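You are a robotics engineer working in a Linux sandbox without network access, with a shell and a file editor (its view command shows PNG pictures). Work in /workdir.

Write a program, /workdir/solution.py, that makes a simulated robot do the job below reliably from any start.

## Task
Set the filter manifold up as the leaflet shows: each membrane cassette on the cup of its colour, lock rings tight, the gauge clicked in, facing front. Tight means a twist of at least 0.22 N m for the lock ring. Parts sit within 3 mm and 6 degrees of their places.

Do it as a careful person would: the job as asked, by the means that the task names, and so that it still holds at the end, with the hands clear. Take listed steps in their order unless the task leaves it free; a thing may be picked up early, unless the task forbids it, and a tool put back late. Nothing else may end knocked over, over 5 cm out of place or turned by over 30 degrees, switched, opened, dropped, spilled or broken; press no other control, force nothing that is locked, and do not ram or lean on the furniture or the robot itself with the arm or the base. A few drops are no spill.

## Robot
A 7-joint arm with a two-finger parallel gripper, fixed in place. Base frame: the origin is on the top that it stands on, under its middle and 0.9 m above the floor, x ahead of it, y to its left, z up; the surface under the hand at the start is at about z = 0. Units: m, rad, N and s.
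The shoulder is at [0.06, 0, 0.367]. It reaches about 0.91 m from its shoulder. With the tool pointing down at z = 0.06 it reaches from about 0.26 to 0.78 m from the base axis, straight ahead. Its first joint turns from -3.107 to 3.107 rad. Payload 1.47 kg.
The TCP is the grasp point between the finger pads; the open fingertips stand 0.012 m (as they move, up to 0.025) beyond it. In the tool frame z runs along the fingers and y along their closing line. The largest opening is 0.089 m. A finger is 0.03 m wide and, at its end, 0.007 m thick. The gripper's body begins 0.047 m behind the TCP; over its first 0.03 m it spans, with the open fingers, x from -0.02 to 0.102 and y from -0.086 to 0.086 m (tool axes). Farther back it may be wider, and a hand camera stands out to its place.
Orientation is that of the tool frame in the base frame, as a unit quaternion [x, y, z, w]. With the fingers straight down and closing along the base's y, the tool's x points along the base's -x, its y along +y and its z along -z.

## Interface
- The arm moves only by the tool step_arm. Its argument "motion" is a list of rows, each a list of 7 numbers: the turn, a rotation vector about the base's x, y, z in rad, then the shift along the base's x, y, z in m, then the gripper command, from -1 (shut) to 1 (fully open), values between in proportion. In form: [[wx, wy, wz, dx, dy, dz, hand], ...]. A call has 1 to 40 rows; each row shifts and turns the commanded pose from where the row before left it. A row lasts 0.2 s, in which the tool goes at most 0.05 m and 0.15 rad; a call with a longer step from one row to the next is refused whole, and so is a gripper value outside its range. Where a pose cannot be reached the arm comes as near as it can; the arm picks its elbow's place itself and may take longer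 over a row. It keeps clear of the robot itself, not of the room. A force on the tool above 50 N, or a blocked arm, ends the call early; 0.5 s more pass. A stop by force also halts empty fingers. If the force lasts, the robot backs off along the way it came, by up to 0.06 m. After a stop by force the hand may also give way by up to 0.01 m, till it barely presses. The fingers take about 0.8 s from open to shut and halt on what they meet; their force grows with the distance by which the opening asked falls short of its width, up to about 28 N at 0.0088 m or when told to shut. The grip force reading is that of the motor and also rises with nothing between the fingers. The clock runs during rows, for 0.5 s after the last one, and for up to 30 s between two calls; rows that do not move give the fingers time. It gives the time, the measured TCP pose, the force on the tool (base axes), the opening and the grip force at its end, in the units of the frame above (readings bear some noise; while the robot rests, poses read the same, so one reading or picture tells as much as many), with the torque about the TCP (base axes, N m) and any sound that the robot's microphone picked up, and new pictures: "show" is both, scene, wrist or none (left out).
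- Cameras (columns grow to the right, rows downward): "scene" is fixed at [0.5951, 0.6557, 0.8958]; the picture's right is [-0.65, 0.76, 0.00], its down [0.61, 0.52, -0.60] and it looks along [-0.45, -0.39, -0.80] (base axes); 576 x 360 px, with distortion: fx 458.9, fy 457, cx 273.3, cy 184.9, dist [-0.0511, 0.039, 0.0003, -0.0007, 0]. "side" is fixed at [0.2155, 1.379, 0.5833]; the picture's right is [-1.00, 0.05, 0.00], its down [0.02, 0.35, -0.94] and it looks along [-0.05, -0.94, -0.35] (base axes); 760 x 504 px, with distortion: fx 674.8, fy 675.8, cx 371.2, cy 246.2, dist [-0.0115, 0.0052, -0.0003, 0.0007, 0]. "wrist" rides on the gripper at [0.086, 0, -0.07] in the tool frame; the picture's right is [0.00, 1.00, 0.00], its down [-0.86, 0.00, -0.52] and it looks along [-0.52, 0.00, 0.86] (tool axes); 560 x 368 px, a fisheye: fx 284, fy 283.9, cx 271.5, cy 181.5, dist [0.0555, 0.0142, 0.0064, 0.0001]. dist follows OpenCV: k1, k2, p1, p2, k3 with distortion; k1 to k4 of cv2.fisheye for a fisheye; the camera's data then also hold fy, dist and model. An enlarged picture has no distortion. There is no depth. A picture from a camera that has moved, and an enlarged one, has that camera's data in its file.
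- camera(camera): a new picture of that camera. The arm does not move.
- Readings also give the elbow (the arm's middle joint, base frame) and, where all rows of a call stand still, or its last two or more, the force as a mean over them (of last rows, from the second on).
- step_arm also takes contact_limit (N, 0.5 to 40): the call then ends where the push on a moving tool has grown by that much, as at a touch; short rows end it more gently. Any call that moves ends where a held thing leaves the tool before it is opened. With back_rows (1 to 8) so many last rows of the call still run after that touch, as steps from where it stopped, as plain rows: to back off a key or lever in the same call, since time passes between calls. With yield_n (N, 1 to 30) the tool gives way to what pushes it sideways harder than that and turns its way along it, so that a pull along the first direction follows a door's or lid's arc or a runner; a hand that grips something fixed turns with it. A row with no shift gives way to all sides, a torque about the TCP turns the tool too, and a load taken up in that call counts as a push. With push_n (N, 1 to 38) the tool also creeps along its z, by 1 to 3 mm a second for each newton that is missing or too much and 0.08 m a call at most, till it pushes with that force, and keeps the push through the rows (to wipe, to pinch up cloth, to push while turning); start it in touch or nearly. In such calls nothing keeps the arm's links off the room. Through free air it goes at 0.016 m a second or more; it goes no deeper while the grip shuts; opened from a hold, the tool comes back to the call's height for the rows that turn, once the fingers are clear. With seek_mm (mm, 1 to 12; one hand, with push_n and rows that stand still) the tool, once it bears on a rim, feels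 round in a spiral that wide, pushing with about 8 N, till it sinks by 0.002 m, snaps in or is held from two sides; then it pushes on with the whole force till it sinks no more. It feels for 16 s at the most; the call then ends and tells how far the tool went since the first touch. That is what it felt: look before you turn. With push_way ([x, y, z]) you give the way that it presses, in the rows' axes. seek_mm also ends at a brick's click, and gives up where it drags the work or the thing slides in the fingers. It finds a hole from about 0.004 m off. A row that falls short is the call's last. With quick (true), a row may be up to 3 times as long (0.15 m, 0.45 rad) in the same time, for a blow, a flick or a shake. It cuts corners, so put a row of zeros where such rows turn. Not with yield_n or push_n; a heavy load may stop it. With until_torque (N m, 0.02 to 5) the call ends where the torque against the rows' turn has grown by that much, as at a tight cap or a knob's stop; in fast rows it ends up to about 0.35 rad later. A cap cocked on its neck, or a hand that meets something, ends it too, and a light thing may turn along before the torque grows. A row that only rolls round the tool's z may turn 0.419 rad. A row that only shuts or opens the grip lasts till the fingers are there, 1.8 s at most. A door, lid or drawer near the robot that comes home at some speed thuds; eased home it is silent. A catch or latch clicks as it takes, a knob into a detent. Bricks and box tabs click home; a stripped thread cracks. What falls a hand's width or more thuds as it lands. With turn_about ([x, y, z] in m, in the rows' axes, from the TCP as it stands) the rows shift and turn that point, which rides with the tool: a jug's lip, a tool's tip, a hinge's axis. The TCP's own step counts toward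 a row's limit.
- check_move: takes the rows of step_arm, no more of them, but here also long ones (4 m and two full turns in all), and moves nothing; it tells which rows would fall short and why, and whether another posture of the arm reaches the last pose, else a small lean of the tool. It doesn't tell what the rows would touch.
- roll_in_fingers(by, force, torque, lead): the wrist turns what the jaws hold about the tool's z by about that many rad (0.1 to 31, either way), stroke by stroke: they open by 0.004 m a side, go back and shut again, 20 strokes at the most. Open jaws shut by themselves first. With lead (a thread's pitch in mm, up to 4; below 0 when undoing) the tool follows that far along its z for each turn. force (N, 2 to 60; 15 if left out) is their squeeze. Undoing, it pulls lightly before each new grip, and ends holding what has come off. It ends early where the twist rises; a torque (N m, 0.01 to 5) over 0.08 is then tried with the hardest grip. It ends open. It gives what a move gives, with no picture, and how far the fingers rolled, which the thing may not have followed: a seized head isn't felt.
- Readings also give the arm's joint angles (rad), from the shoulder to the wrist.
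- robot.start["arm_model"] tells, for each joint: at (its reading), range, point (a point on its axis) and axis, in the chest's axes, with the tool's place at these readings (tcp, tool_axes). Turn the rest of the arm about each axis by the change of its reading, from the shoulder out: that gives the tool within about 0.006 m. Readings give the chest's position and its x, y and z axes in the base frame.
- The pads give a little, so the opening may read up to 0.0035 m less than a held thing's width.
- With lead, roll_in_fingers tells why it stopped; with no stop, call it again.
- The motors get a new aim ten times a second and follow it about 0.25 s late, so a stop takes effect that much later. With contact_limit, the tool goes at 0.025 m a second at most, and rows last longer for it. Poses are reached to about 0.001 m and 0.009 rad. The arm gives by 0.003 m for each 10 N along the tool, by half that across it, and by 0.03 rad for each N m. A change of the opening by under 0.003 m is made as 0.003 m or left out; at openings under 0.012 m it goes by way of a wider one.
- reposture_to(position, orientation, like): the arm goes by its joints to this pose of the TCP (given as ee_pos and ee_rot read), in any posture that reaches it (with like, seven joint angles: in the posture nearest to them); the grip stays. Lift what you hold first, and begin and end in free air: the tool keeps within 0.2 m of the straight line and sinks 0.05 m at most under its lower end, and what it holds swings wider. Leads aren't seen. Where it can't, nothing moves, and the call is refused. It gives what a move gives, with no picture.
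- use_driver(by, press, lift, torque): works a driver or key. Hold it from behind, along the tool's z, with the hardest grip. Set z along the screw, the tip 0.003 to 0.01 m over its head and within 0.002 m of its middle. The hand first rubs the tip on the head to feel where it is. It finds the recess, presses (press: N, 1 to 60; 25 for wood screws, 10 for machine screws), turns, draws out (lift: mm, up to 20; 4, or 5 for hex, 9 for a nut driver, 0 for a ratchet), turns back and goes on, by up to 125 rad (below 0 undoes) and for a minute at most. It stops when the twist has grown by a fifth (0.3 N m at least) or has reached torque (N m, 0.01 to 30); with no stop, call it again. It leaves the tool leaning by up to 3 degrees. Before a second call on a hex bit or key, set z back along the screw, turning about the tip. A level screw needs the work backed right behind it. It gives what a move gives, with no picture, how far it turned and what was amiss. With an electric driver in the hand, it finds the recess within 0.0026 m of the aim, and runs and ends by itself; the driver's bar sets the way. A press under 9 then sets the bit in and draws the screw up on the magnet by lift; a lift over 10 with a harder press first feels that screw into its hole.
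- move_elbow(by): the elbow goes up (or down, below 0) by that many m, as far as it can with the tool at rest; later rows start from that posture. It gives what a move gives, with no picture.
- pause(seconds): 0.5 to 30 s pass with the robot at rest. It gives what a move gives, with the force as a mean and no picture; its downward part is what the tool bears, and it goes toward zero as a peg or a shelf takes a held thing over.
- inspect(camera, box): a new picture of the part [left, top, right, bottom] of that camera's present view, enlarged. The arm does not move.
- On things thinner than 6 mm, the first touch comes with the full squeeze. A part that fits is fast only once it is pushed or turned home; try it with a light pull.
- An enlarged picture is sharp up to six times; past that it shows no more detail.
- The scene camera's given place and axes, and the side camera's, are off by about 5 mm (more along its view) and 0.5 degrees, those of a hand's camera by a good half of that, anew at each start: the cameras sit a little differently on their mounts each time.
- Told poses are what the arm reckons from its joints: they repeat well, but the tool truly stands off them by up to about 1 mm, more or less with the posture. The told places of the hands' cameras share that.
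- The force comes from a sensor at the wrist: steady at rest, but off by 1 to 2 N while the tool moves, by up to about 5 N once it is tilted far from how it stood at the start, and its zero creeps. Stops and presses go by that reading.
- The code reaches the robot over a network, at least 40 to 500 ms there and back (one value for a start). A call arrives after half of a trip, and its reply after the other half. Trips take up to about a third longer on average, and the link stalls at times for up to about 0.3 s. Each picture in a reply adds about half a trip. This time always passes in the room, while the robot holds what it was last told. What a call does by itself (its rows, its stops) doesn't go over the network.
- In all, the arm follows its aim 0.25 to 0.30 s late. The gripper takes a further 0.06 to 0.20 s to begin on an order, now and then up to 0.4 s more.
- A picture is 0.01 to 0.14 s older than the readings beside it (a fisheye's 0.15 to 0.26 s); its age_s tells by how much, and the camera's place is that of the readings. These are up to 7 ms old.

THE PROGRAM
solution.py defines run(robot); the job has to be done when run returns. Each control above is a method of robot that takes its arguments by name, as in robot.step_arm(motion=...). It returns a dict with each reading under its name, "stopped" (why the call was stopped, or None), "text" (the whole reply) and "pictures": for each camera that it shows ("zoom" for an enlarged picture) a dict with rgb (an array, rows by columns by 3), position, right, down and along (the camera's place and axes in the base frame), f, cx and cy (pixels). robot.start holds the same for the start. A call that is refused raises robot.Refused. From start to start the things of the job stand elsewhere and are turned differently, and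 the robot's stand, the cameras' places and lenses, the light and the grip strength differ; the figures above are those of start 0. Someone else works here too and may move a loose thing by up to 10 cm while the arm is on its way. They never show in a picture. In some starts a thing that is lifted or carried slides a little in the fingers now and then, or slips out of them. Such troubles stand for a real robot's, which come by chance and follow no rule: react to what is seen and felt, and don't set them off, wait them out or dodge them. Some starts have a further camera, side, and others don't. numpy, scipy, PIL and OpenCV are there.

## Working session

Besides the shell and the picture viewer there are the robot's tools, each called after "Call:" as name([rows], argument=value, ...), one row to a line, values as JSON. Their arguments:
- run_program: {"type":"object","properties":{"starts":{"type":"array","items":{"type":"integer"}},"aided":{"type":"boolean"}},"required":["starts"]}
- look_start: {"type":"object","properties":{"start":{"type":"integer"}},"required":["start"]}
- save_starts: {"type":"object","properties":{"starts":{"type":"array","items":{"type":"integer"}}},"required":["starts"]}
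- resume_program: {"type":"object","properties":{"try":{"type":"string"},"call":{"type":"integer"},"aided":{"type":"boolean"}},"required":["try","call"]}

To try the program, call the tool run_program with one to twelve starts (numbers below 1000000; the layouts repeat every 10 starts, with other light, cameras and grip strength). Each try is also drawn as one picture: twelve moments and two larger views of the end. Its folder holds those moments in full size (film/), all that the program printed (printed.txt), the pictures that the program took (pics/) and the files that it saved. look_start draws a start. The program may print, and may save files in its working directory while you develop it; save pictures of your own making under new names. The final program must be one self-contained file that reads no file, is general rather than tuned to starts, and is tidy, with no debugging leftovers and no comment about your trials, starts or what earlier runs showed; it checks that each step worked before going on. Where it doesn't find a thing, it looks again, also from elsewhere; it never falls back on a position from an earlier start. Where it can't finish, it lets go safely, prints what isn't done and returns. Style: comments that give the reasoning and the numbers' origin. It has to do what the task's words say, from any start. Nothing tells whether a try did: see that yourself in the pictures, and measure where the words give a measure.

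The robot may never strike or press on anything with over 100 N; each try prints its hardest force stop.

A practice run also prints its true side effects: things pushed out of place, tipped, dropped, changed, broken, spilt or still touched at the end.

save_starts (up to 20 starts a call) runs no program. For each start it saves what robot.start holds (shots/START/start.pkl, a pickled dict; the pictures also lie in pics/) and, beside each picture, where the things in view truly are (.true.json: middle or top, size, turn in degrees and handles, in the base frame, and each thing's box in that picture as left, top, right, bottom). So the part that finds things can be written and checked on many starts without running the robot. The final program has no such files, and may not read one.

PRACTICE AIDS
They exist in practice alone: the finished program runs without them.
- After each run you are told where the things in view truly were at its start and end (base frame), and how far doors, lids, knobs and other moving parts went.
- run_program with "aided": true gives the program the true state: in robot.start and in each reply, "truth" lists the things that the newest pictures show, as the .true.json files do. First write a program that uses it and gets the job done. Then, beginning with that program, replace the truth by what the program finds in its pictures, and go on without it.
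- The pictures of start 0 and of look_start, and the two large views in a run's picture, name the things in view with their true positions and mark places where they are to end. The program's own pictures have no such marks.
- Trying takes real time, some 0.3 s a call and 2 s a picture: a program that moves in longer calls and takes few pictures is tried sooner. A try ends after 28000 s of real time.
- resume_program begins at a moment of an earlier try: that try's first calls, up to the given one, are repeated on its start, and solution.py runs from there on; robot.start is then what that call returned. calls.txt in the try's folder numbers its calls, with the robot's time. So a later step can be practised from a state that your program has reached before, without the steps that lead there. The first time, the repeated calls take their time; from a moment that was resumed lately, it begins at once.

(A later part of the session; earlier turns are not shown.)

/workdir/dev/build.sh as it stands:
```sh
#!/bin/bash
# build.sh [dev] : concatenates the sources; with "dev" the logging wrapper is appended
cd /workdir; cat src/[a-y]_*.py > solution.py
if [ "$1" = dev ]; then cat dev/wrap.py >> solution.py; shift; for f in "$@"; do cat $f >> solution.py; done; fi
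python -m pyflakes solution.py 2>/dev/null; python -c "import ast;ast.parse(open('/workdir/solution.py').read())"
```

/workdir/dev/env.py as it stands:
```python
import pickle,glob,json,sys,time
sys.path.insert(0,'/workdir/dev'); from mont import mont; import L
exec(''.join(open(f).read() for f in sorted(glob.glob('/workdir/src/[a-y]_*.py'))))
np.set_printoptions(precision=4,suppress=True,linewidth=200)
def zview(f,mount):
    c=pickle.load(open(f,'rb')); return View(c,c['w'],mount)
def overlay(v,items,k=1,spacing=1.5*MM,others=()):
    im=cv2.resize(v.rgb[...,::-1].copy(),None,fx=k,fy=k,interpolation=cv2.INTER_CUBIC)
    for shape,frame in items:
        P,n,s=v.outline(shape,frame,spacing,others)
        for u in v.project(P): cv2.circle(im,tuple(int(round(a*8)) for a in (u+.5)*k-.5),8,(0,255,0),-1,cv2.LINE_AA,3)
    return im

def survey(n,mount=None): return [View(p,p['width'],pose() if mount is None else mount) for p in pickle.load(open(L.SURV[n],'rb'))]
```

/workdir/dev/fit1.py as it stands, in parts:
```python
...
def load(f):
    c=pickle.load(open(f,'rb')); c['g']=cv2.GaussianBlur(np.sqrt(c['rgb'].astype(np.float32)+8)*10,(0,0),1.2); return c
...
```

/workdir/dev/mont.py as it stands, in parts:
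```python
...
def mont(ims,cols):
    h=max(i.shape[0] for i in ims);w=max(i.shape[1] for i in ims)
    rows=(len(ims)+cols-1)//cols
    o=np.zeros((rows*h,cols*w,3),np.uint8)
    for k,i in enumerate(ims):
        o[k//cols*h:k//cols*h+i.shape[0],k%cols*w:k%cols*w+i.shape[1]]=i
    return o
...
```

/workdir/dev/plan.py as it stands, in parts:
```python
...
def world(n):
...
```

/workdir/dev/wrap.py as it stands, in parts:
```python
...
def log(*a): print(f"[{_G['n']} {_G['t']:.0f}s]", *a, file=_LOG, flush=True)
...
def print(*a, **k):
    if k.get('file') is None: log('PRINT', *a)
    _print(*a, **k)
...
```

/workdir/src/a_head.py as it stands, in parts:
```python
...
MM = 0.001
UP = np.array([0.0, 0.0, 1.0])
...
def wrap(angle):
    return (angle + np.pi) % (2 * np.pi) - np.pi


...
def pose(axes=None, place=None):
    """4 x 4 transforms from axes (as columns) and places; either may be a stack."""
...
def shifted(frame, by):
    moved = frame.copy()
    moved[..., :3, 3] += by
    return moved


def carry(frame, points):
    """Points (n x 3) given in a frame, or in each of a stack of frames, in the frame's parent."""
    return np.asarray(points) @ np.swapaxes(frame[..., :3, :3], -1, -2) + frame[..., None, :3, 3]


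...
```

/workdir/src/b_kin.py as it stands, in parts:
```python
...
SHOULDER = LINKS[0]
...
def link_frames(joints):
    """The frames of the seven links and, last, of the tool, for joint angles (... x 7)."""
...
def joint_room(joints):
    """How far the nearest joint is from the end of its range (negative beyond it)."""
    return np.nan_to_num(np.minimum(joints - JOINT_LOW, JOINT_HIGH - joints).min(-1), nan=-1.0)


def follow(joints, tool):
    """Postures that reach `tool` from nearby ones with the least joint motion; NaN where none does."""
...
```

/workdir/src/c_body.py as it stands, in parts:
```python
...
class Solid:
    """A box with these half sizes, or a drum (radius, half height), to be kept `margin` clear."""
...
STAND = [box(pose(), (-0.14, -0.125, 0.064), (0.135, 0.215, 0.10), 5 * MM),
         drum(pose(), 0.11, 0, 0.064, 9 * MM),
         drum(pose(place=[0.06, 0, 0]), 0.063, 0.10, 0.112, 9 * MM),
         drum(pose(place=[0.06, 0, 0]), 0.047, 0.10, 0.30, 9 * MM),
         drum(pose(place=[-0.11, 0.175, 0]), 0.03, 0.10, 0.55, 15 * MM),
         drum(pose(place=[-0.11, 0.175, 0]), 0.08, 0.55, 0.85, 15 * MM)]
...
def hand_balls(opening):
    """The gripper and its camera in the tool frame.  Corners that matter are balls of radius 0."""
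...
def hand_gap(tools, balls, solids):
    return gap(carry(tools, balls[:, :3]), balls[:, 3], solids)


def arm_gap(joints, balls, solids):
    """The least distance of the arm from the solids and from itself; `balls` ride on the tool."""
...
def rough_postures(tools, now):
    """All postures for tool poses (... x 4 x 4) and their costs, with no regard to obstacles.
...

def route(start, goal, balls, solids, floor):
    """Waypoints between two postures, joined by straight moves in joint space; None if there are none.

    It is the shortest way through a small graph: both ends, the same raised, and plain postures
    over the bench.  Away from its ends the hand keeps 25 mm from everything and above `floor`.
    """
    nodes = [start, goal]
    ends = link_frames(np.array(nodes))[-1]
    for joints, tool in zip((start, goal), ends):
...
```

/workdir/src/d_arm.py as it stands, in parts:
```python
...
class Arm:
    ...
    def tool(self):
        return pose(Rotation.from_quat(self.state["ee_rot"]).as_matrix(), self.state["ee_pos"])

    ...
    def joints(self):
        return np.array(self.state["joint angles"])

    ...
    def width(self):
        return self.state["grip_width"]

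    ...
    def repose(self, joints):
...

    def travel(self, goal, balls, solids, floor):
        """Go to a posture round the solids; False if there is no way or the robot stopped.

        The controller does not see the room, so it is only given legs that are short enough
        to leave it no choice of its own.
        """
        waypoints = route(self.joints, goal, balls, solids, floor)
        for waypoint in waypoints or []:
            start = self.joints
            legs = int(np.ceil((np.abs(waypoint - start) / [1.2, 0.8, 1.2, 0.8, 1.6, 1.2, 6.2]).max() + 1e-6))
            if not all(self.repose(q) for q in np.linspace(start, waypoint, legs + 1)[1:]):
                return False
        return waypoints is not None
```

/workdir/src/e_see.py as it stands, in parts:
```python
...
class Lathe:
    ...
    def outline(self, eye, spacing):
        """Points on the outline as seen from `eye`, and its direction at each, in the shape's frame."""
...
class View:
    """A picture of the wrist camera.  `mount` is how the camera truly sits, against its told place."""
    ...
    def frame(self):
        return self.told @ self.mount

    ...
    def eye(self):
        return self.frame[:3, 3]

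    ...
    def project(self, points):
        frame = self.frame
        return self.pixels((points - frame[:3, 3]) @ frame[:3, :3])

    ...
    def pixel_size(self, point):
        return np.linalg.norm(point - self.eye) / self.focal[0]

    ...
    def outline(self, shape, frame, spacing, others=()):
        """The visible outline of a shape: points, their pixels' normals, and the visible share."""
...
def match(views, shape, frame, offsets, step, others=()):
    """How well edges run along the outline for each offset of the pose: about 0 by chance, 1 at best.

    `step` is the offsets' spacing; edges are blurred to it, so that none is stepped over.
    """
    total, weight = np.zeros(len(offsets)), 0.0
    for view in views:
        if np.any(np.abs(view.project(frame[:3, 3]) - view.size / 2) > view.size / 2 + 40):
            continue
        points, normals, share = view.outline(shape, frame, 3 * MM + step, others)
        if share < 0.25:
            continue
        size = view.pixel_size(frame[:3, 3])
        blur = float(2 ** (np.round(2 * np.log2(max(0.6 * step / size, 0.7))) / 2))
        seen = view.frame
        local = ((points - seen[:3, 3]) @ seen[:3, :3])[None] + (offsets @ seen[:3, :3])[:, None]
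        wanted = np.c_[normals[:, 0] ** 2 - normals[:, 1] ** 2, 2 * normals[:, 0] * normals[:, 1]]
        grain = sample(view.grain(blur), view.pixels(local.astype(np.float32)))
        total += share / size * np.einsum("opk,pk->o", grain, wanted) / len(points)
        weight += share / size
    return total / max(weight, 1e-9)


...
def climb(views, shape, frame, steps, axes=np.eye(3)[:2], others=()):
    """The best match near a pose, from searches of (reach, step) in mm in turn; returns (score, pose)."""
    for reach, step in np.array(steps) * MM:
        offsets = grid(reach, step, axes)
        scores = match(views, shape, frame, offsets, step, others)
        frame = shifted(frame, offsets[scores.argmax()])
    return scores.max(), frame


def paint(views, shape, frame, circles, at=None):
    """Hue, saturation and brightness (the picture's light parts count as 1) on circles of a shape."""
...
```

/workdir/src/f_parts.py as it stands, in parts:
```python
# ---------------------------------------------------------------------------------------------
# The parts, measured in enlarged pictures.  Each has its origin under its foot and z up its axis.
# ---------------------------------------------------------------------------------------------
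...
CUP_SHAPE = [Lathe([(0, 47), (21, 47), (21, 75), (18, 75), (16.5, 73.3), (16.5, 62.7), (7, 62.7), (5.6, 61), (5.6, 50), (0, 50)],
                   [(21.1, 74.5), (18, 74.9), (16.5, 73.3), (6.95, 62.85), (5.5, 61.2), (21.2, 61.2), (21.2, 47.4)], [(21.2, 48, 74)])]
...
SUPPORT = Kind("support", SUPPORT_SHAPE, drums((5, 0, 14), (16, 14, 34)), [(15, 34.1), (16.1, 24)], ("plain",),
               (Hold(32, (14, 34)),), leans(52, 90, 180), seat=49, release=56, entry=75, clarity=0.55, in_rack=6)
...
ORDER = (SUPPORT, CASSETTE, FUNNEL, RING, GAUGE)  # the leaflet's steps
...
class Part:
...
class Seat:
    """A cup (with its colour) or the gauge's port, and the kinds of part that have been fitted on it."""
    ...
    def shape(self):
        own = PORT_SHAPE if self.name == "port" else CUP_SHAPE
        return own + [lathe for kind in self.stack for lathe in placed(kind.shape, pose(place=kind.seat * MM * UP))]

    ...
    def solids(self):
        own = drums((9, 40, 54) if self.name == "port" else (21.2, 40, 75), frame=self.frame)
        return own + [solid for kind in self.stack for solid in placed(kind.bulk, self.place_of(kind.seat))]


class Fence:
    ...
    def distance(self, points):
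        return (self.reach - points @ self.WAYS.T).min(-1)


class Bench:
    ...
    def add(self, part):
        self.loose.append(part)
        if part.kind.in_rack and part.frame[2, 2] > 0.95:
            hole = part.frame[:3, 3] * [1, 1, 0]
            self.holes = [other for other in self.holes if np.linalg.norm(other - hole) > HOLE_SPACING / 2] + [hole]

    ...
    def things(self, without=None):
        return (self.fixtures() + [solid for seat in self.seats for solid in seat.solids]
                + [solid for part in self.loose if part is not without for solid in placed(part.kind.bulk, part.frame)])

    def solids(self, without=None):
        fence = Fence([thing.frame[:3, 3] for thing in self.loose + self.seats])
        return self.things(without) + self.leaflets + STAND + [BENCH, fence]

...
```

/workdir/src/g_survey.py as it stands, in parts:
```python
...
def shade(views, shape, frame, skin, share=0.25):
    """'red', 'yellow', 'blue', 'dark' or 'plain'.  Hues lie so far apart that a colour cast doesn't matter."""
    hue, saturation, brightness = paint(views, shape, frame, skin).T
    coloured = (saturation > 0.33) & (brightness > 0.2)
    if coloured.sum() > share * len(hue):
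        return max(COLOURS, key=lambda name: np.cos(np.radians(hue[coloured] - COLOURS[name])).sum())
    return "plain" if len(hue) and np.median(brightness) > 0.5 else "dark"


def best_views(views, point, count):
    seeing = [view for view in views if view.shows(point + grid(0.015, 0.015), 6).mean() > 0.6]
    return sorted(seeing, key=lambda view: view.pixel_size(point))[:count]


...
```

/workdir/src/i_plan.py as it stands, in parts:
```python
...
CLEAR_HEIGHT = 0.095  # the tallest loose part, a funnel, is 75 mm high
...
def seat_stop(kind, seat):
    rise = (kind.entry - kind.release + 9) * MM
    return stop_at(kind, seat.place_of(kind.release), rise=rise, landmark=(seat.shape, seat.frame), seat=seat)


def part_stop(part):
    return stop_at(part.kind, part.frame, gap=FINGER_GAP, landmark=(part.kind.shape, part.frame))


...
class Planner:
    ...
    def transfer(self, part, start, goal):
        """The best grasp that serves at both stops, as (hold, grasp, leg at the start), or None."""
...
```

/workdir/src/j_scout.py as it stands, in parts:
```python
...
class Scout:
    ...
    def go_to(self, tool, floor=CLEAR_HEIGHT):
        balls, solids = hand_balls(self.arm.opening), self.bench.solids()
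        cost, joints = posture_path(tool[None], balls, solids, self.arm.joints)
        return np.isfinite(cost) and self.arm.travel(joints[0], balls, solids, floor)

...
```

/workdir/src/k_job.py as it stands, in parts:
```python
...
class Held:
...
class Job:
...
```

```bash
cd /workdir; cat >> dev/env.py <<'E'
def pic(run,no,mount=None):
    d=glob.glob(f'/workdir/runs/{run}*')[0]; p=pickle.load(open(f'{d}/v{no:03d}.pkl','rb')); p['rgb']=cv2.imdecode(p['rgb'],-1)
    v=View(p,p['w'],p['mount'] if mount is None else mount); v.p=p; v.no=no; return v
def fits(run): return pickle.load(open(glob.glob(f'/workdir/runs/{run}*')[0]+'/fits.pkl','rb'))
def show(ims,cols=4,size=380):
    cv2.imwrite('/workdir/dev/v.png',mont([cv2.resize(i,None,fx=size/max(i.shape),fy=size/max(i.shape),interpolation=cv2.INTER_AREA) for i in ims],cols))
KINDS={k.name:k for k in ORDER}
E
cat > dev/t2.py <<'E'
exec(open('/workdir/dev/env.py').read())
m=pic('026',30).mount; V=[pic('026',i,m) for i in range(1,14)]
f=pose(place=[.0815,-.1535,.006]); ims=[]
for v in best_views(V,f[:3,3]+SUPPORT.middle,8):
    print(v.no,v.eye,climb([v],SUPPORT.shape,f,[(4,2)])[0],shade([v],SUPPORT.shape,f,SUPPORT.skin),np.median(paint([v],SUPPORT.shape,f,SUPPORT.skin),0),v.outline(SUPPORT.shape,f,3*MM)[2])
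    u=(v.project(f[:3,3]+SUPPORT.middle)*4).astype(int); im=cv2.copyMakeBorder(overlay(v,[(SUPPORT.shape,f)],4,4*MM),200,200,200,200,0); ims.append(im[u[1]:u[1]+400,u[0]:u[0]+400])
print(shade(V,SUPPORT.shape,f,SUPPORT.skin),climb(V,SUPPORT.shape,f,[(6,2)])[0],climb(best_views(V,f[:3,3]+SUPPORT.middle,3),SUPPORT.shape,f,[(28,4)]))
print([ (v.tool[:2,3]).round(2).tolist() for v in V])
show(ims)
E
python dev/t2.py
```

```text
1 [ 0.1313 -0.4074  0.3807] 0.847221403294997 plain [30.      0.1304  0.529 ] 1.0
2 [ 0.3772 -0.2664  0.381 ] 0.6688271036195501 dark [29.9999  0.1329  0.4759] 1.0
3 [ 0.4741 -0.0007  0.3808] 0.39258413911873835 dark [26.6666  0.1235  0.484 ] 0.7028985507246377
dark 0.662872398728339 (np.float64(0.5831723364507173), array([[ 1.    ,  0.    ,  0.    ,  0.0855],
       [ 0.    ,  1.    ,  0.    , -0.1535],
       [ 0.    ,  0.    ,  1.    ,  0.006 ],
       [ 0.    ,  0.    ,  0.    ,  1.    ]]))
[[0.12, -0.32], [0.31, -0.21], [0.39, 0.0], [0.31, 0.21], [0.12, 0.33], [0.2, 0.33], [0.31, 0.25], [0.39, 0.14], [0.42, 0.0], [0.39, -0.14], [0.31, -0.25], [0.2, -0.33], [0.06, -0.36]]
```

```bash
cd /workdir; cat > dev/sub.py <<'E'
def sub(f,a,b,n=1):
    import glob
    f=glob.glob(f'/workdir/src/{f}_*.py')[0] if len(f)==1 else f
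    s=open(f).read(); assert a in s,(f,a); open(f,'w').write(s.replace(a,b) if n==0 else s.replace(a,b,n))
E
python - <<'E'
exec(open('/workdir/dev/sub.py').read())
sub('g',"""'red', 'yellow', 'blue', 'dark' or 'plain'.  Hues""","""'red', 'yellow', 'blue', 'dark', 'grey' or 'light'.  Hues""")
sub('g',"""    return "plain" if len(hue) and np.median(brightness) > 0.5 else "dark\"""","""    return ("dark", "grey", "light")[np.searchsorted([0.28, 0.5], np.median(brightness) if len(hue) else 0.4)]""")
sub('f','(16.1, 24)], ("plain",)','(16.1, 24)], ("grey", "light")')
sub('f','[(14.4, 40)], ("plain",)','[(14.4, 40)], ("grey", "light")')
sub('f','(26.1, 15)], ("dark",)','(26.1, 15)], ("dark", "grey")')
sub('f','("dark", "plain", "yellow", "red")','("dark", "grey", "light", "yellow", "red")')
sub('c',"reshape(*tools.shape[:-2], -1, 7)","reshape(*tools.shape[:-2], 4 * 45, 7)")
sub('j',"""        middle = carry(frame, [kind.middle])
        return min(solid.distance(middle)[0] for solid in self.bench.things() + self.bench.leaflets + STAND[:2]) > 0
""","""        middle = carry(frame, [kind.middle])[0]
        return (all(solid.distance(middle) > 0 for solid in self.bench.things() + self.bench.leaflets + STAND[:2])
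                and all(np.linalg.norm((part.middle - middle)[:2]) > 0.02 for part in self.bench.loose))
""")
sub('j',"balls, solids = hand_balls(self.arm.opening), self.bench.solids()\n        tools = stations","balls, solids = hand_balls(self.arm.opening), self.bench.solids()\n        tools = stations")
E
dev/build.sh dev
```

```text
(no output)
```

Call:
run_program(starts=[1,5], aided=true)

```text
start 1: the program ran to its end; ended at 339 s after 221 calls; force stops 0; side effects: pm support blue is still touched; picture: runs/027_start1/film.png
truly, at the start (base frame, m): filter manifold middle [0.291, 0.098, 0.038], turned -115.0 degrees; filter support middle [0.081, -0.153, 0.023], turned -60.0 degrees; blue membrane cassette middle [0.125, 0.249, 0.006], turned -86.0 degrees; filter funnel middle [0.317, 0.324, 0.038], turned -77.0 degrees; filter support middle [0.112, -0.205, 0.023], turned -60.0 degrees; yellow membrane cassette middle [0.164, 0.363, 0.006], turned -94.0 degrees; filter funnel middle [0.243, 0.39, 0.038], turned -67.0 degrees; filter support middle [0.142, -0.256, 0.023], turned -60.0 degrees; red membrane cassette middle [0.079, 0.284, 0.006], turned -56.0 degrees; filter funnel middle [0.359, 0.493, 0.038], turned -115.0 degrees; lock ring middle [0.266, -0.159, 0.016], turned -102.0 degrees; lock ring middle [0.348, -0.21, 0.016], turned -67.0 degrees; lock ring middle [0.261, -0.322, 0.016], turned -107.0 degrees; vacuum gauge middle [0.173, -0.308, 0.04], turned -60.0 degrees; filter manifold leaflet middle [0.565, 0.055, 0.133], turned -102.0 degrees
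truly, at the end (base frame, m): filter manifold middle [0.291, 0.098, 0.038], turned -115.0 degrees; filter support middle [0.266, -0.007, 0.123], turned -9.0 degrees; blue membrane cassette middle [0.125, 0.249, 0.006], turned -86.0 degrees; filter funnel middle [0.317, 0.324, 0.038], turned -77.0 degrees; filter support middle [0.287, 0.089, 0.066], turned 33.0 degrees; yellow membrane cassette middle [0.164, 0.363, 0.006], turned -94.0 degrees; filter funnel middle [0.243, 0.39, 0.038], turned -67.0 degrees; filter support middle [0.325, 0.171, 0.066], turned 80.0 degrees; red membrane cassette middle [0.079, 0.284, 0.006], turned -56.0 degrees; filter funnel middle [0.359, 0.493, 0.038], turned -115.0 degrees; lock ring middle [0.266, -0.159, 0.016], turned -102.0 degrees; lock ring middle [0.348, -0.21, 0.016], turned -67.0 degrees; lock ring middle [0.261, -0.322, 0.016], turned -107.0 degrees; vacuum gauge middle [0.173, -0.308, 0.04], turned -59.0 degrees; filter manifold leaflet middle [0.565, 0.055, 0.133], turned -102.0 degrees; stem holder middle [0.127, -0.231, 0.01], turned -59.0 degrees
support for the red seat: the seat is not where it was
support for the red seat: the seat is not where it was
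support for the red seat: the seat is not where it was
support for the red seat: the seat is not where it was
support for the red seat: the seat is not where it was
support for the red seat: the seat is not where it was
Traceback (most recent call last):
  File "solution.py", line 1853, in run
    try: (globals().get('experiment') or _run)(_Proxy(robot))
         ~~~~~~~~~~~~~~~~~~~~~~~~~~~~~~~~~~~~~^^^^^^^^^^^^^^^
  File "solution.py", line 1784, in run
    job.fit(kind, seat)
    ~~~~~~~^^^^^^^^^^^^
  File "solution.py", line 1776, in fit
    raise Failed(f"the {kind.name} was not fitted")
<run_path>.Failed: the support was not fitted

start 5: the program ran to its end; ended at 225 s after 133 calls; force stops 0; side effects: pm support blue is still touched; picture: runs/027_start5/film.png
truly, at the start (base frame, m): filter manifold middle [0.313, 0.26, 0.038], turned -87.0 degrees; filter support middle [0.2, 0.154, 0.023], turned -93.0 degrees; blue membrane cassette middle [0.078, 0.515, 0.006], turned -56.0 degrees; filter funnel middle [0.268, 0.519, 0.038], turned -119.0 degrees; filter support middle [0.198, 0.094, 0.023], turned -93.0 degrees; yellow membrane cassette middle [0.123, 0.612, 0.006], turned -114.0 degrees; filter funnel middle [0.236, 0.589, 0.038], turned -51.0 degrees; filter support middle [0.195, 0.034, 0.023], turned -93.0 degrees; red membrane cassette middle [0.141, 0.44, 0.006], turned -88.0 degrees; filter funnel middle [0.297, 0.674, 0.038], turned -66.0 degrees; lock ring middle [0.359, 0.027, 0.016], turned -84.0 degrees; lock ring middle [0.312, -0.052, 0.016], turned -109.0 degrees; lock ring middle [0.184, -0.177, 0.016], turned -94.0 degrees; vacuum gauge middle [0.192, -0.026, 0.04], turned -93.0 degrees; filter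 manifold leaflet middle [0.551, 0.237, 0.133], turned -93.0 degrees
truly, at the end (base frame, m): filter manifold middle [0.313, 0.26, 0.038], turned -87.0 degrees; filter support middle [0.2, 0.153, 0.091], turned -93.0 degrees; blue membrane cassette middle [0.078, 0.515, 0.006], turned -56.0 degrees; filter funnel middle [0.268, 0.519, 0.038], turned -119.0 degrees; filter support middle [0.198, 0.094, 0.023], turned -93.0 degrees; yellow membrane cassette middle [0.123, 0.612, 0.006], turned -114.0 degrees; filter funnel middle [0.236, 0.589, 0.038], turned -51.0 degrees; filter support middle [0.195, 0.034, 0.023], turned -93.0 degrees; red membrane cassette middle [0.141, 0.44, 0.006], turned -88.0 degrees; filter funnel middle [0.297, 0.674, 0.038], turned -66.0 degrees; lock ring middle [0.359, 0.027, 0.016], turned -84.0 degrees; lock ring middle [0.312, -0.052, 0.016], turned -109.0 degrees; lock ring middle [0.184, -0.177, 0.016], turned -94.0 degrees; vacuum gauge middle [0.192, -0.026, 0.04], turned -93.0 degrees; stem holder middle [0.196, 0.064, 0.01], turned -93.0 degrees; filter manifold leaflet middle [0.551, 0.237, 0.133], turned -93.0 degrees
support for the blue seat: the arm found no way there
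support for the blue seat: the arm found no way there
support for the blue seat: the arm found no way there
support for the blue seat: the arm found no way there
support for the blue seat: the arm found no way there
support for the blue seat: the arm found no way there
Traceback (most recent call last):
  File "solution.py", line 1853, in run
    try: (globals().get('experiment') or _run)(_Proxy(robot))
         ~~~~~~~~~~~~~~~~~~~~~~~~~~~~~~~~~~~~~^^^^^^^^^^^^^^^
  File "solution.py", line 1784, in run
    job.fit(kind, seat)
    ~~~~~~~^^^^^^^^^^^^
  File "solution.py", line 1776, in fit
    raise Failed(f"the {kind.name} was not fitted")
<run_path>.Failed: the support was not fitted
```

```bash
cd /workdir; cut -c1-200 runs/027_start1/log.txt | grep -v "^ \|^\[.*PRINT Trace" | sed -n '14,75p'; echo; cut -c1-200 runs/027_start5/log.txt | grep -v "^ " | head -42; ls -l --time-style=full-iso runs/027_start*/log.txt
```

```text
[99 171s]    fit confirm/locate [34] q 0.90 at [ 112.3 -205.4    6.1] tilt 0.1 support err [ 0.3 -0.4  0.1] truetilt 0
[102 175s]    fit confirm/locate [35] q 0.91 at [  81.6 -154.1    6. ] tilt 0.1 support err [ 0.6 -1.1  0. ] truetilt 0
[102 175s] candidates gauge spots 366 [[174.0, -310.0], [115.0, -149.0], [176.0, -328.0]] (1s)
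[105 180s]    fit confirm/locate [36] q 0.74 at [ 173.4 -308.6    7.9] tilt 0.1 gauge err [ 0.4 -0.5 -0.6] truetilt 0
[105 180s] candidates funnel spots 366 [[361.0, 495.0], [244.0, 393.0], [318.0, 326.0], [690.0, -482.0], [220.0, 791.0], [204.0, 654.0]] (8s)
[111 197s]    fit confirm/locate [37] q 0.49 at [359.1 493.8   0.1] tilt 0.2 funnel err [-0.   0.7 -0.4] truetilt 0
[114 201s]    fit confirm/locate [38] q 0.49 at [242.9 390.7  -0. ] tilt 0.2 funnel err [-0.3  0.7 -0.5] truetilt 0
[117 204s]    fit confirm/locate [39] q 0.49 at [316.5 324.7  -0. ] tilt 0.2 funnel err [-0.6  0.7 -0.5] truetilt 0
[117 204s] take_stock missing [0, 0, 0, 0, 0] bare 920 leaflets 1 (42s)
[117 204s] transfer support lean 0 cost 0.4 (1s)
[122 216s]    fit measure_part/locate [40] q 0.89 at [ 142.6 -257.6    6.5] tilt 0.1 support err [ 0.6 -1.6  0.5] truetilt 0
[125 221s] go_in short 0.1 F [0.4, 0.2, 0.4] miss [0.5 0.5] (0s)
[126 222s] squeeze w 0.0317 F [0.1, -0.1, 0.1] (0s)
[130 227s]    fit measure_grasp/locate_held [41] q 0.75 at [ 143.  -256.7   74. ] tilt 0.4 support err [-0.1 -0.8  1. ] truetilt 0
[130 227s]    fit measure_grasp/locate_held [41] q 0.50 at [ 141.  -255.1   69.5] tilt 1.7 support err [-2.5  1.1 -3.5] truetilt 0
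[135 234s]    fit measure_grasp/locate_held [42] q 0.76 at [325.7 172.  116. ] tilt 0.1 support err [0.6 0.  1. ] truetilt 0
[135 234s]    fit measure_grasp/locate_held [42] q 0.76 at [325.7 171.9 115.9] tilt 0.2 support err [ 0.7 -0.1  0.9] truetilt 0
[136 234s]    fit bring/measure_seat [43] q 0.85 at [325.7 171.4   0.4] tilt 0.0 
[139 240s] go_in short 0.3 F [0.2, 0.0, 0.1] miss [-0.2  0.5] (0s)
[144 246s]    fit g/sits [44] q 0.79 at [325.7 171.5  49.4] tilt 0.7 support err [0.7 0.7 0.4] truetilt 0
[144 246s] sits support blue True (0s)
[144 246s] transfer support lean 15 cost 0.3 (2s)
[150 255s]    fit measure_part/locate [45] q 0.87 at [ 112.3 -205.7    6.4] tilt 0.2 support err [ 0.2 -0.7  0.4] truetilt 0
[153 259s] go_in short 0.6 F [0.4, 0.0, 0.4] miss [-0.   0.6] (0s)
[154 261s] squeeze w 0.0317 F [0.5, 0.1, 0.8] (0s)
[158 265s]    fit measure_grasp/locate_held [46] q 0.79 at [ 114.7 -215.2   70.3] tilt 0.4 support err [-0.4 -1.2  0.3] truetilt 0
[158 265s]    fit measure_grasp/locate_held [46] q 0.79 at [ 114.7 -214.7   70.1] tilt 0.5 support err [-0.5 -0.8  0.1] truetilt 0
[163 272s]    fit measure_grasp/locate_held [47] q 0.75 at [295.3  92.  114.8] tilt 0.2 support err [0.3 0.  0.8] truetilt 0
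[163 272s]    fit measure_grasp/locate_held [47] q 0.75 at [295.1  91.9 114.7] tilt 0.2 support err [ 0.1 -0.   0.7] truetilt 0
[164 272s]    fit bring/measure_seat [48] q 0.90 at [287.8  89.3   0.4] tilt 0.0 
[167 278s]    step_arm stop: stopped in row 10: the force on the tool changed by as much  heard None F [0.2, 0.0, 0.0] z 0.1112
[167 278s] go_in short 5.8 F [0.2, 0.0, 0.0] miss [-0.1  0.1] (0s)
[172 283s]    fit measure_grasp/locate_held [49] q 0.73 at [295.4  91.7 115. ] tilt 0.3 support err [ 0.3  0.7 -0. ] truetilt 0
[172 283s]    fit measure_grasp/locate_held [49] q 0.74 at [295.2  91.6 114.9] tilt 0.2 support err [ 0.2  0.7 -0.1] truetilt 0
[173 283s]    fit bring/measure_seat [50] q 0.91 at [288.   89.6   0.2] tilt 0.0 
[176 289s] go_in short 0.1 F [0.1, -0.1, 0.3] miss [-0.6 -0.5] (0s)
[181 295s]    fit g/sits [51] q 0.84 at [288.1  89.5  49.4] tilt 0.3 support err [1.1 0.5 0.4] truetilt 0
[181 295s] sits support yellow True (0s)
[181 295s] transfer support lean 45 cost 0.5 (4s)
[187 306s]    fit measure_part/locate [52] q 0.81 at [  81.5 -153.3    6.1] tilt 0.2 support err [ 0.5 -0.4  0.1] truetilt 0
[190 311s] go_in short 0.1 F [0.2, -0.1, 0.8] miss [-0.1 -0.3] (0s)
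[191 313s] squeeze w 0.032 F [0.3, -0.2, 1.0] (0s)
[195 317s]    fit measure_grasp/locate_held [53] q 0.72 at [  81.2 -183.    71. ] tilt 0.4 support err [ 0.2 -0.9  0. ] truetilt 0
[195 317s]    fit measure_grasp/locate_held [53] q 0.66 at [  81.2 -182.6   71. ] tilt 0.7 support err [ 0.2 -0.5  0. ] truetilt 0
[200 323s]    fit measure_grasp/locate_held [54] q 0.75 at [267.3  -7.8 106. ] tilt 0.2 support err [ 0.3  0.2 -0. ] truetilt 0
[200 323s]    fit measure_grasp/locate_held [54] q 0.76 at [266.2  -6.9 105.9] tilt 0.3 support err [-0.8  1.2 -0.1] truetilt 0
[201 323s]    fit bring/measure_seat [55] q 0.16 at [247.1   4.9  -0. ] tilt 0.0 
[201 323s] PRINT support for the red seat: the seat is not where it was
[204 326s]    fit measure_grasp/locate_held [56] q 0.74 at [267.3  -7.9 106.1] tilt 0.2 support err [0.3 0.1 0.1] truetilt 0
[204 326s]    fit measure_grasp/locate_held [56] q 0.76 at [266.3  -7.  106. ] tilt 0.3 support err [-0.7  1.   0. ] truetilt 0
[205 326s]    fit bring/measure_seat [57] q 0.14 at [246.8   4.6  -0.1] tilt 0.0 
[205 326s] PRINT support for the red seat: the seat is not where it was
[208 329s]    fit measure_grasp/locate_held [58] q 0.78 at [267.5  -8.  106.1] tilt 0.2 support err [0.4 0.  0.1] truetilt 0
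[208 329s]    fit measure_grasp/locate_held [58] q 0.78 at [267.6  -8.1 106.1] tilt 0.2 support err [ 0.6 -0.1  0.1] truetilt 0
[209 329s]    fit bring/measure_seat [59] q 0.15 at [247.    4.8  -0. ] tilt 0.0 
[209 329s] PRINT support for the red seat: the seat is not where it was
[212 332s]    fit measure_grasp/locate_held [60] q 0.79 at [267.5  -8.  106.2] tilt 0.2 support err [0.5 0.  0.2] truetilt 0
[212 332s]    fit measure_grasp/locate_held [60] q 0.76 at [266.6  -7.2 106.1] tilt 0.2 support err [-0.5  0.8  0.1] truetilt 0
[213 332s]    fit bring/measure_seat [61] q 0.15 at [247.    4.9  -0.1] tilt 0.0 
[213 332s] PRINT support for the red seat: the seat is not where it was
[216 335s]    fit measure_grasp/locate_held [62] q 0.80 at [267.2  -7.1 106.2] tilt 0.2 support err [ 1.2 -0.1  0.2] truetilt 0
[216 335s]    fit measure_grasp/locate_held [62] q 0.77 at [267.1  -7.  106.2] tilt 0.2 support err [1.1 0.  0.2] truetilt 0

[44 48s] sweep 13 (1s)
[69 92s] calibrate 15 mount [-1.2 -1.2 -3.1] [-4.  -1.1  0.2] places [[309.2, 340.2, -0.1], [313.8, 250.1, 0.0], [318.3, 160.1, 0.1], [321.0, 108.2, -0.1]] (0s)
[69 92s] calibrate 14 mount [-1.3 -1.  -3.3] [-3.8 -1.   0.3] places [[309.2, 340.3, -0.1], [313.7, 250.1, 0.0], [318.3, 159.9, 0.1], [321.0, 107.8, -0.1]] (0s)
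[69 92s] candidates cassette spots 367 [[140.0, 440.0], [78.0, 517.0], [124.0, 611.0], [299.0, 854.0]] (8s)
[72 116s]    fit confirm/locate [29] q 0.98 at [140.6 438.9  -0.1] tilt 0.1 cassette err [-0.4 -1.1 -0.6] truetilt 0
[75 119s]    fit confirm/locate [30] q 0.97 at [ 78.  514.7  -0.1] tilt 0.1 cassette err [ 0.  -0.3 -0.6] truetilt 0
[78 122s]    fit confirm/locate [31] q 0.99 at [122.5 611.7  -0.1] tilt 0.1 cassette err [-0.5 -0.3 -0.6] truetilt 0
[78 122s] candidates lock ring spots 367 [[359.0, 26.0], [185.0, -177.0], [312.0, -51.0], [201.0, 154.0], [197.0, 36.0], [198.0, 92.0]] (9s)
[82 136s]    fit confirm/locate [32] q 0.95 at [358.3  26.7  -0.2] tilt 0.1 lock ring err [-0.7 -0.3 -0.7] truetilt 0
[85 140s]    fit confirm/locate [33] q 0.91 at [ 183.7 -176.5   -0.2] tilt 0.2 lock ring err [-0.2  0.5 -0.7] truetilt 0
[88 143s]    fit confirm/locate [34] q 0.91 at [311.8 -51.8  -0.1] tilt 0.1 lock ring err [-0.2  0.2 -0.6] truetilt 0
[88 143s] candidates support spots 367 [[203.0, 154.0], [196.0, 34.0], [198.0, 94.0], [200.0, 868.0], [236.0, 550.0], [294.0, 627.0]] (7s)
[91 153s]    fit confirm/locate [35] q 0.87 at [200.5 154.1   6. ] tilt 0.2 support err [0.5 0.1 0. ] truetilt 0
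[94 156s]    fit confirm/locate [36] q 0.86 at [195.3  34.1   6. ] tilt 0.1 support err [0.3 0.1 0. ] truetilt 0
[97 159s]    fit confirm/locate [37] q 0.86 at [197.9  94.2   6.1] tilt 0.2 support err [-0.   0.2  0.1] truetilt 0
[97 159s] candidates gauge spots 367 [[193.0, -24.0]] (1s)
[100 164s]    fit confirm/locate [38] q 0.34 at [193.7 -25.9   7.8] tilt 0.3 gauge err [ 1.9  0.1 -0.7] truetilt 0
[105 171s]    fit confirm/locate [38, 39] q 0.49 at [192.2 -26.    7.7] tilt 0.1 gauge err [ 0.2  0.1 -0.8] truetilt 0
[105 171s] candidates funnel spots 367 [[298.0, 672.0], [236.0, 586.0], [269.0, 519.0], [297.0, 657.0], [688.0, -284.0], [932.0, 66.0]] (8s)
[113 192s]    fit confirm/locate [40] q 0.58 at [296.  672.4   0. ] tilt 0.5 funnel err [-1.3 -1.8 -0.5] truetilt 0
[116 196s]    fit confirm/locate [41] q 0.57 at [234.2 587.7   0.1] tilt 0.4 funnel err [-2.1 -1.5 -0.4] truetilt 0
[119 199s]    fit confirm/locate [42] q 0.58 at [265.9 518.2   0. ] tilt 0.4 funnel err [-2.3 -0.9 -0.5] truetilt 0
[119 199s] take_stock missing [0, 0, 0, 0, 0] bare 674 leaflets 1 (43s)
[119 199s] transfer support lean 0 cost 0.9 (1s)
[125 213s]    fit measure_part/locate [43] q 0.86 at [200.4 153.7   6.2] tilt 0.1 support err [ 0.4 -0.3  0.2] truetilt 0
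[128 219s] go_in short 0.9 F [0.8, 0.5, 0.1] miss [0.3 0.1] (0s)
[129 220s] squeeze w 0.0319 F [0.6, 0.4, 0.4] (0s)
[133 225s]    fit measure_grasp/locate_held [44] q 0.86 at [200.3 153.1  74.5] tilt 0.1 support err [0.4 0.2 0.5] truetilt 0
[133 225s]    fit measure_grasp/locate_held [44] q 0.87 at [199.9 153.6  74.1] tilt 0.3 support err [-0.   0.5  0.1] truetilt 0
[133 225s] PRINT support for the blue seat: the arm found no way there
[133 225s] PRINT support for the blue seat: the arm found no way there
[133 225s] PRINT support for the blue seat: the arm found no way there
[133 225s] PRINT support for the blue seat: the arm found no way there
[133 225s] PRINT support for the blue seat: the arm found no way there
[133 225s] PRINT support for the blue seat: the arm found no way there
[133 225s] PRINT Traceback (most recent call last):
<run_path>.Failed: the support was not fitted

[133 225s] cpu 86.355645638
-rw-r--r-- 1 agent agent 8826 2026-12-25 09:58:57.534881786 +0000 runs/027_start1/log.txt
-rw-r--r-- 1 agent agent 4074 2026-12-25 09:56:05.803504250 +0000 runs/027_start5/log.txt
```

```bash
cd /workdir; cat > dev/t2.py <<'E'
exec(open('/workdir/dev/env.py').read())
F=fits('027_start1')
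ims=[]
for no in (41,43,44,48,51,54,55,38):
    v=pic('027_start1',no); f=[x for x in F if x['views']==[no]][0]
    ims.append(overlay(v,[(KINDS[f['kind']].shape if f['kind'] in KINDS else CUP_SHAPE,f['frame'])],1,4*MM))
show(ims)
E
python dev/t2.py
```

```text
(no output)
```

View /workdir/dev/v.png

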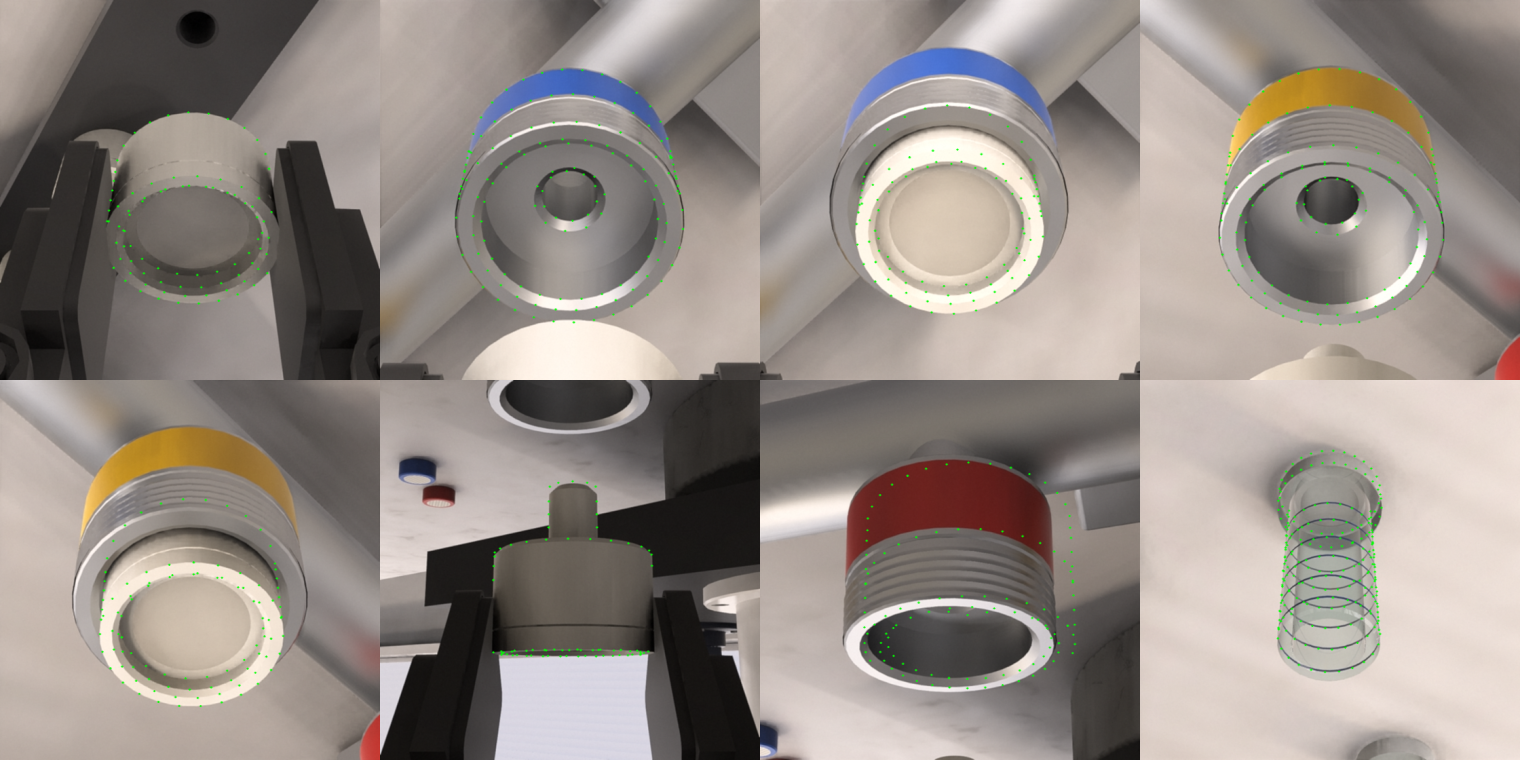

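```bash
cd /workdir; python - <<'E'
exec(open('/workdir/dev/sub.py').read())
sub('e',"""        if np.any(np.abs(view.project(frame[:3, 3]) - view.size / 2) > view.size / 2 + 40):
            continue
        points, normals, share = view.outline(shape, frame, 3 * MM + step, others)
        if share < 0.25:
            continue
        size = view.pixel_size(frame[:3, 3])
""","""        size = view.pixel_size(frame[:3, 3])
        if np.any(np.abs(view.project(frame[:3, 3]) - view.size / 2) > view.size / 2 + 0.1 / size):
            continue
        points, normals, share = view.outline(shape, frame, 3 * MM + step, others)
        if share < 0.25:
            continue
""")
sub('e',"frame = shifted(frame, offsets[scores.argmax()])","frame = shifted(frame, offsets[np.argmax(scores - 0.1 * np.linalg.norm(offsets, axis=1))])")
E
cat >> dev/wrap.py <<'E'
def _state(job):
    b = job.bench
    return dict(call=_G['n'], mount=job.eye.mount, drifts=job.eye.drifts[-20:], leaflets=[(s.frame, s.half, s.margin) for s in b.leaflets],
                seats=[(s.name, s.frame, [k.name for k in s.stack]) for s in b.seats], loose=[(p.kind.name, p.frame, p.shade) for p in b.loose],
                manifold=b.manifold, holes=b.holes, bare=b.bare, clutter=np.float16(job.scout.first_clutter), joints=job.arm.joints, opening=job.arm.opening,
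                held=job.held and (job.held.part.kind.name, job.held.part.frame, job.held.part.shade, job.held.part.kind.holds.index(job.held.hold), job.held.grasp),
                lens={k: v for k, v in job.eye.lens.items() if k != 'rgb'})
def _load(job, S):
    b, K = job.bench, {k.name: k for k in ORDER}
    job.eye.mount[:] = S['mount']; job.eye.drifts = list(S['drifts']); b.leaflets[:] = [Solid(*s) for s in S['leaflets']]
    b.seats = [Seat(n, f, [K[k] for k in st]) for n, f, st in S['seats']]; b.loose = [Part(K[k], f, s) for k, f, s in S['loose']]
    b.manifold, b.holes, b.bare, job.scout.first_clutter = S['manifold'], S['holes'], S['bare'], np.float64(S['clutter'])
    if S['held']:
        k, f, s, h, g = S['held']; job.held = Held(Part(K[k], f, s), K[k].holds[h], g); job.arm.holding = job.arm.width; job.arm.opening = S['opening']
_fit = Job.fit
def _fit2(s, kind, seat):
    log('=== fit', kind.name, seat.name); pickle.dump(_state(s), open(f"s{_G['n']:04d}.pkl", 'wb')); return _fit(s, kind, seat)
Job.fit = _fit2
_travel = Job.travel
def _travel2(s, joints):
    try: return _travel(s, joints)
    except Failed:
        pickle.dump(dict(_state(s), goal=joints), open(f"noway{_G['n']:04d}.pkl", 'wb')); raise
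Job.travel = _travel2
E
cat >> dev/env.py <<'E'
_w=open('/workdir/dev/wrap.py').read(); exec(_w[_w.index('def _load'):_w.index('_fit = Job.fit')])
class _FakeRobot:
    class Refused(Exception): pass
def job_from(f):
    S=pickle.load(open(glob.glob('/workdir/runs/'+f)[0],'rb')); r=_FakeRobot(); t=link_frames(S['joints'])[-1]
    r.start={'ee_pos':t[:3,3],'ee_rot':Rotation.from_matrix(t[:3,:3]).as_quat(),'joint angles':S['joints'],'grip_width':S['opening']}
    r.camera=lambda camera:{'pictures':{'wrist':dict(S['lens'],rgb=np.zeros((368,560,3),np.uint8))}}
    j=Job(r); _load(j,S); return j,S
E
cat > dev/t2.py <<'E'
__name__='x'; exec(open('/workdir/dev/plan.py').read())
B,P=world(5); part=B.loose[0]; seat=B.seats[0]
hold,g,leg=P.transfer(part,part_stop(part),seat_stop(SUPPORT,seat)); B.loose.remove(part)
P.arm.joints=leg.joints
l2=P.leg(part,hold,g,seat_stop(SUPPORT,seat)); print(leg.joints,l2.joints)
c=carry(np.linalg.inv(g),SUPPORT.corners); balls=np.r_[hand_balls(.022),np.c_[c,np.zeros(len(c))]]
r=route(leg.joints,l2.joints,balls,B.solids(),CLEAR_HEIGHT); print(r)
for q in (leg.joints,l2.joints):
  t=link_frames(q)[-1]
  for rise in (0,.04,.08,.14,.22):
    q=follow(q,shifted(t,rise*UP)); T=link_frames(q)[-1]; print(q,T[:3,3],hand_gap(T[None],balls,B.solids()),arm_gap(q[None],balls,B.solids()))
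E
python dev/t2.py
```

```text
[ 1.7937  0.178  -1.0993  2.6732 -2.741  -0.4165  2.7399] [0.9389 0.1304 0.     2.4207 0.     0.5906 2.7191]
None
[ 1.7937  0.178  -1.0993  2.6732 -2.741  -0.4165  2.7399] [0.2   0.154 0.12 ] [0.0368] [0.0575]
[ 2.1064 -0.108  -1.1953  2.6452 -3.3364 -0.5446  3.4889] [0.2   0.154 0.16 ] [0.0495] [0.0441]
[ 1.9588 -0.3001 -0.9489  2.6323 -3.5134 -0.7226  3.7248] [0.2   0.154 0.2  ] [0.06] [0.0528]
[ 1.8804 -0.461  -0.7883  2.5607 -3.538  -0.9562  3.7925] [0.2   0.154 0.26 ] [0.06] [0.0434]
[ 1.8617 -0.5655 -0.6737  2.4041 -3.5055 -1.2203  3.8072] [0.2   0.154 0.34 ] [0.06] [0.0535]
[0.9389 0.1304 0.     2.4207 0.     0.5906 2.7191] [0.3088 0.3399 0.1626] [0.039] [0.0575]
[0.9389 0.0351 0.     2.3943 0.     0.7121 2.7191] [0.3088 0.3399 0.2026] [0.06] [0.0575]
[ 0.9389 -0.0443  0.      2.3518  0.      0.8342  2.7191] [0.3088 0.3399 0.2426] [0.06] [0.0575]
[ 0.9389 -0.1321  0.      2.2591  0.      1.0146  2.7191] [0.3088 0.3399 0.3026] [0.06] [0.0575]
[ 0.9389 -0.1913  0.      2.0852  0.      1.2476  2.7191] [0.3088 0.3399 0.3826] [0.06] [0.0575]
```

```bash
cd /workdir; python - <<'E'
s=open('src/c_body.py').read()
i=s.index('def route(')
s=s[:i]+'''def detours(start, goal):
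    """Postures worth going by: both ends raised, and plain ones high over the bench."""
    nodes = []
    for joints in (start, goal):
        tool = link_frames(joints)[-1]
        bearing = np.arctan2(tool[1, 3], tool[0, 3] - SHOULDER[0])
        nodes += [[bearing, -0.3, 0, bend, 0, np.pi + 0.3 - bend, joints[6]] for bend in (2.2, 2.5)]
        nodes += [[bearing, -0.45, 0, 2.3, *joints[4:]], [joints[0], joints[1] / 2, joints[2], 2.2, *joints[4:]]]
        for rise in (0.04, 0.08, 0.14, 0.22):
            postures, costs = rough_postures(shifted(tool, rise * UP), joints)
            if np.isfinite(costs).any():
                joints = min(postures[np.isfinite(costs)], key=lambda q: np.linalg.norm(q - joints))
                nodes.append(joints)
    return np.array(nodes)


def route(start, goal, balls, solids, floor, scatter=0.0):
    """Waypoints between two postures, joined by straight moves in joint space; None if there are none.

    It is the shortest way through a small graph of detours, to which `scatter` adds random ones.
    Away from its ends the hand keeps 25 mm from everything and above `floor`.
    """
    def room(joints):
        tools = link_frames(joints)[-1]
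        lowest = (carry(tools, balls[:, :3])[..., 2] - balls[:, 3]).min(-1)
        return np.minimum(hand_gap(tools, balls, solids), arm_gap(joints, balls, solids)), lowest, tools[:, :3, 3]

    end_room, end_low, ends = room(np.array([start, goal]))

    def clear(joints):
        free, lowest, places = room(joints)
        away = np.linalg.norm(places[:, None] - ends, axis=-1)
        aside = np.linalg.norm(places[:, None, :2] - ends[:, :2], axis=-1)
        needed = np.minimum(0.025, (np.minimum(end_room, 0.01) - 3 * MM + 0.1 * away).min(1))
        return (free >= needed) & (lowest >= np.minimum(floor, (end_low - 0.01 + aside).min(1)))

    def passable(a, b):
        steps = np.linspace(a, b, int(np.abs(b - a).max() / 0.035) + 2)
        return clear(steps[::8]).all() and clear(steps).all()

    nodes = detours(start, goal)
    if scatter:
        nodes = np.r_[nodes, np.random.default_rng().normal(np.tile(nodes, (4, 1)), scatter)]
    nodes = nodes[joint_room(nodes) > 0.02]
    nodes = [start, goal, *nodes[clear(nodes)]]
    queue, done = [(0.0, 0.0, [0])], set()
    while queue:
        _, length, path = heapq.heappop(queue)
        here = path[-1]
        if here in done or (len(path) > 1 and not passable(nodes[path[-2]], nodes[here])):
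            continue
        if here == 1:
            return [nodes[i] for i in path[1:]]
        done.add(here)
        for i in set(range(len(nodes))) - done:
            so_far = length + np.abs(nodes[i] - nodes[here]).max() + 0.3
            heapq.heappush(queue, (so_far + np.abs(goal - nodes[i]).max(), so_far, path + [i]))
    return None
'''
open('src/c_body.py','w').write(s)
s=open('src/d_arm.py').read()
i=s.index('    def travel(')
s=s[:i]+'''    def pass_through(self, waypoint):
        """The controller does not see the room, so it gets legs so short that they leave it no choice of its own."""
        legs = int(np.ceil((np.abs(waypoint - self.joints) / [1.2, 0.8, 1.2, 0.8, 1.6, 1.2, 6.2]).max() + 1e-6))
        return all(self.repose(joints) for joints in np.linspace(self.joints, waypoint, legs + 1)[1:])

    def travel(self, goal, balls, solids, floor):
        """Go to a posture round the solids; False if there is no way or the robot would not take it."""
        for scatter in (0, 0.2, 0.4):
            waypoints = route(self.joints, goal, balls, solids, floor, scatter)
            if waypoints and all(self.pass_through(waypoint) for waypoint in waypoints):
                return True
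        return False
'''
open('src/d_arm.py','w').write(s)
E
cat >> dev/t2.py <<'E'
for sc in (0,.2,.4):
    t=time.time(); print(route(leg.joints,l2.joints,balls,B.solids(),CLEAR_HEIGHT,sc),time.time()-t)
E
python dev/t2.py | tail -3
```

```text
[array([ 2.4613,  0.2807, -1.8232,  2.6767, -2.6429, -0.5955,  2.6132]), array([0.9389, 0.1304, 0.    , 2.4207, 0.    , 0.5906, 2.7191])] 0.18381619453430176
[array([ 2.4613,  0.2807, -1.8232,  2.6767, -2.6429, -0.5955,  2.6132]), array([0.9389, 0.1304, 0.    , 2.4207, 0.    , 0.5906, 2.7191])] 0.39785099029541016
[array([ 2.4613,  0.2807, -1.8232,  2.6767, -2.6429, -0.5955,  2.6132]), array([0.9389, 0.1304, 0.    , 2.4207, 0.    , 0.5906, 2.7191])] 0.18810439109802246
```

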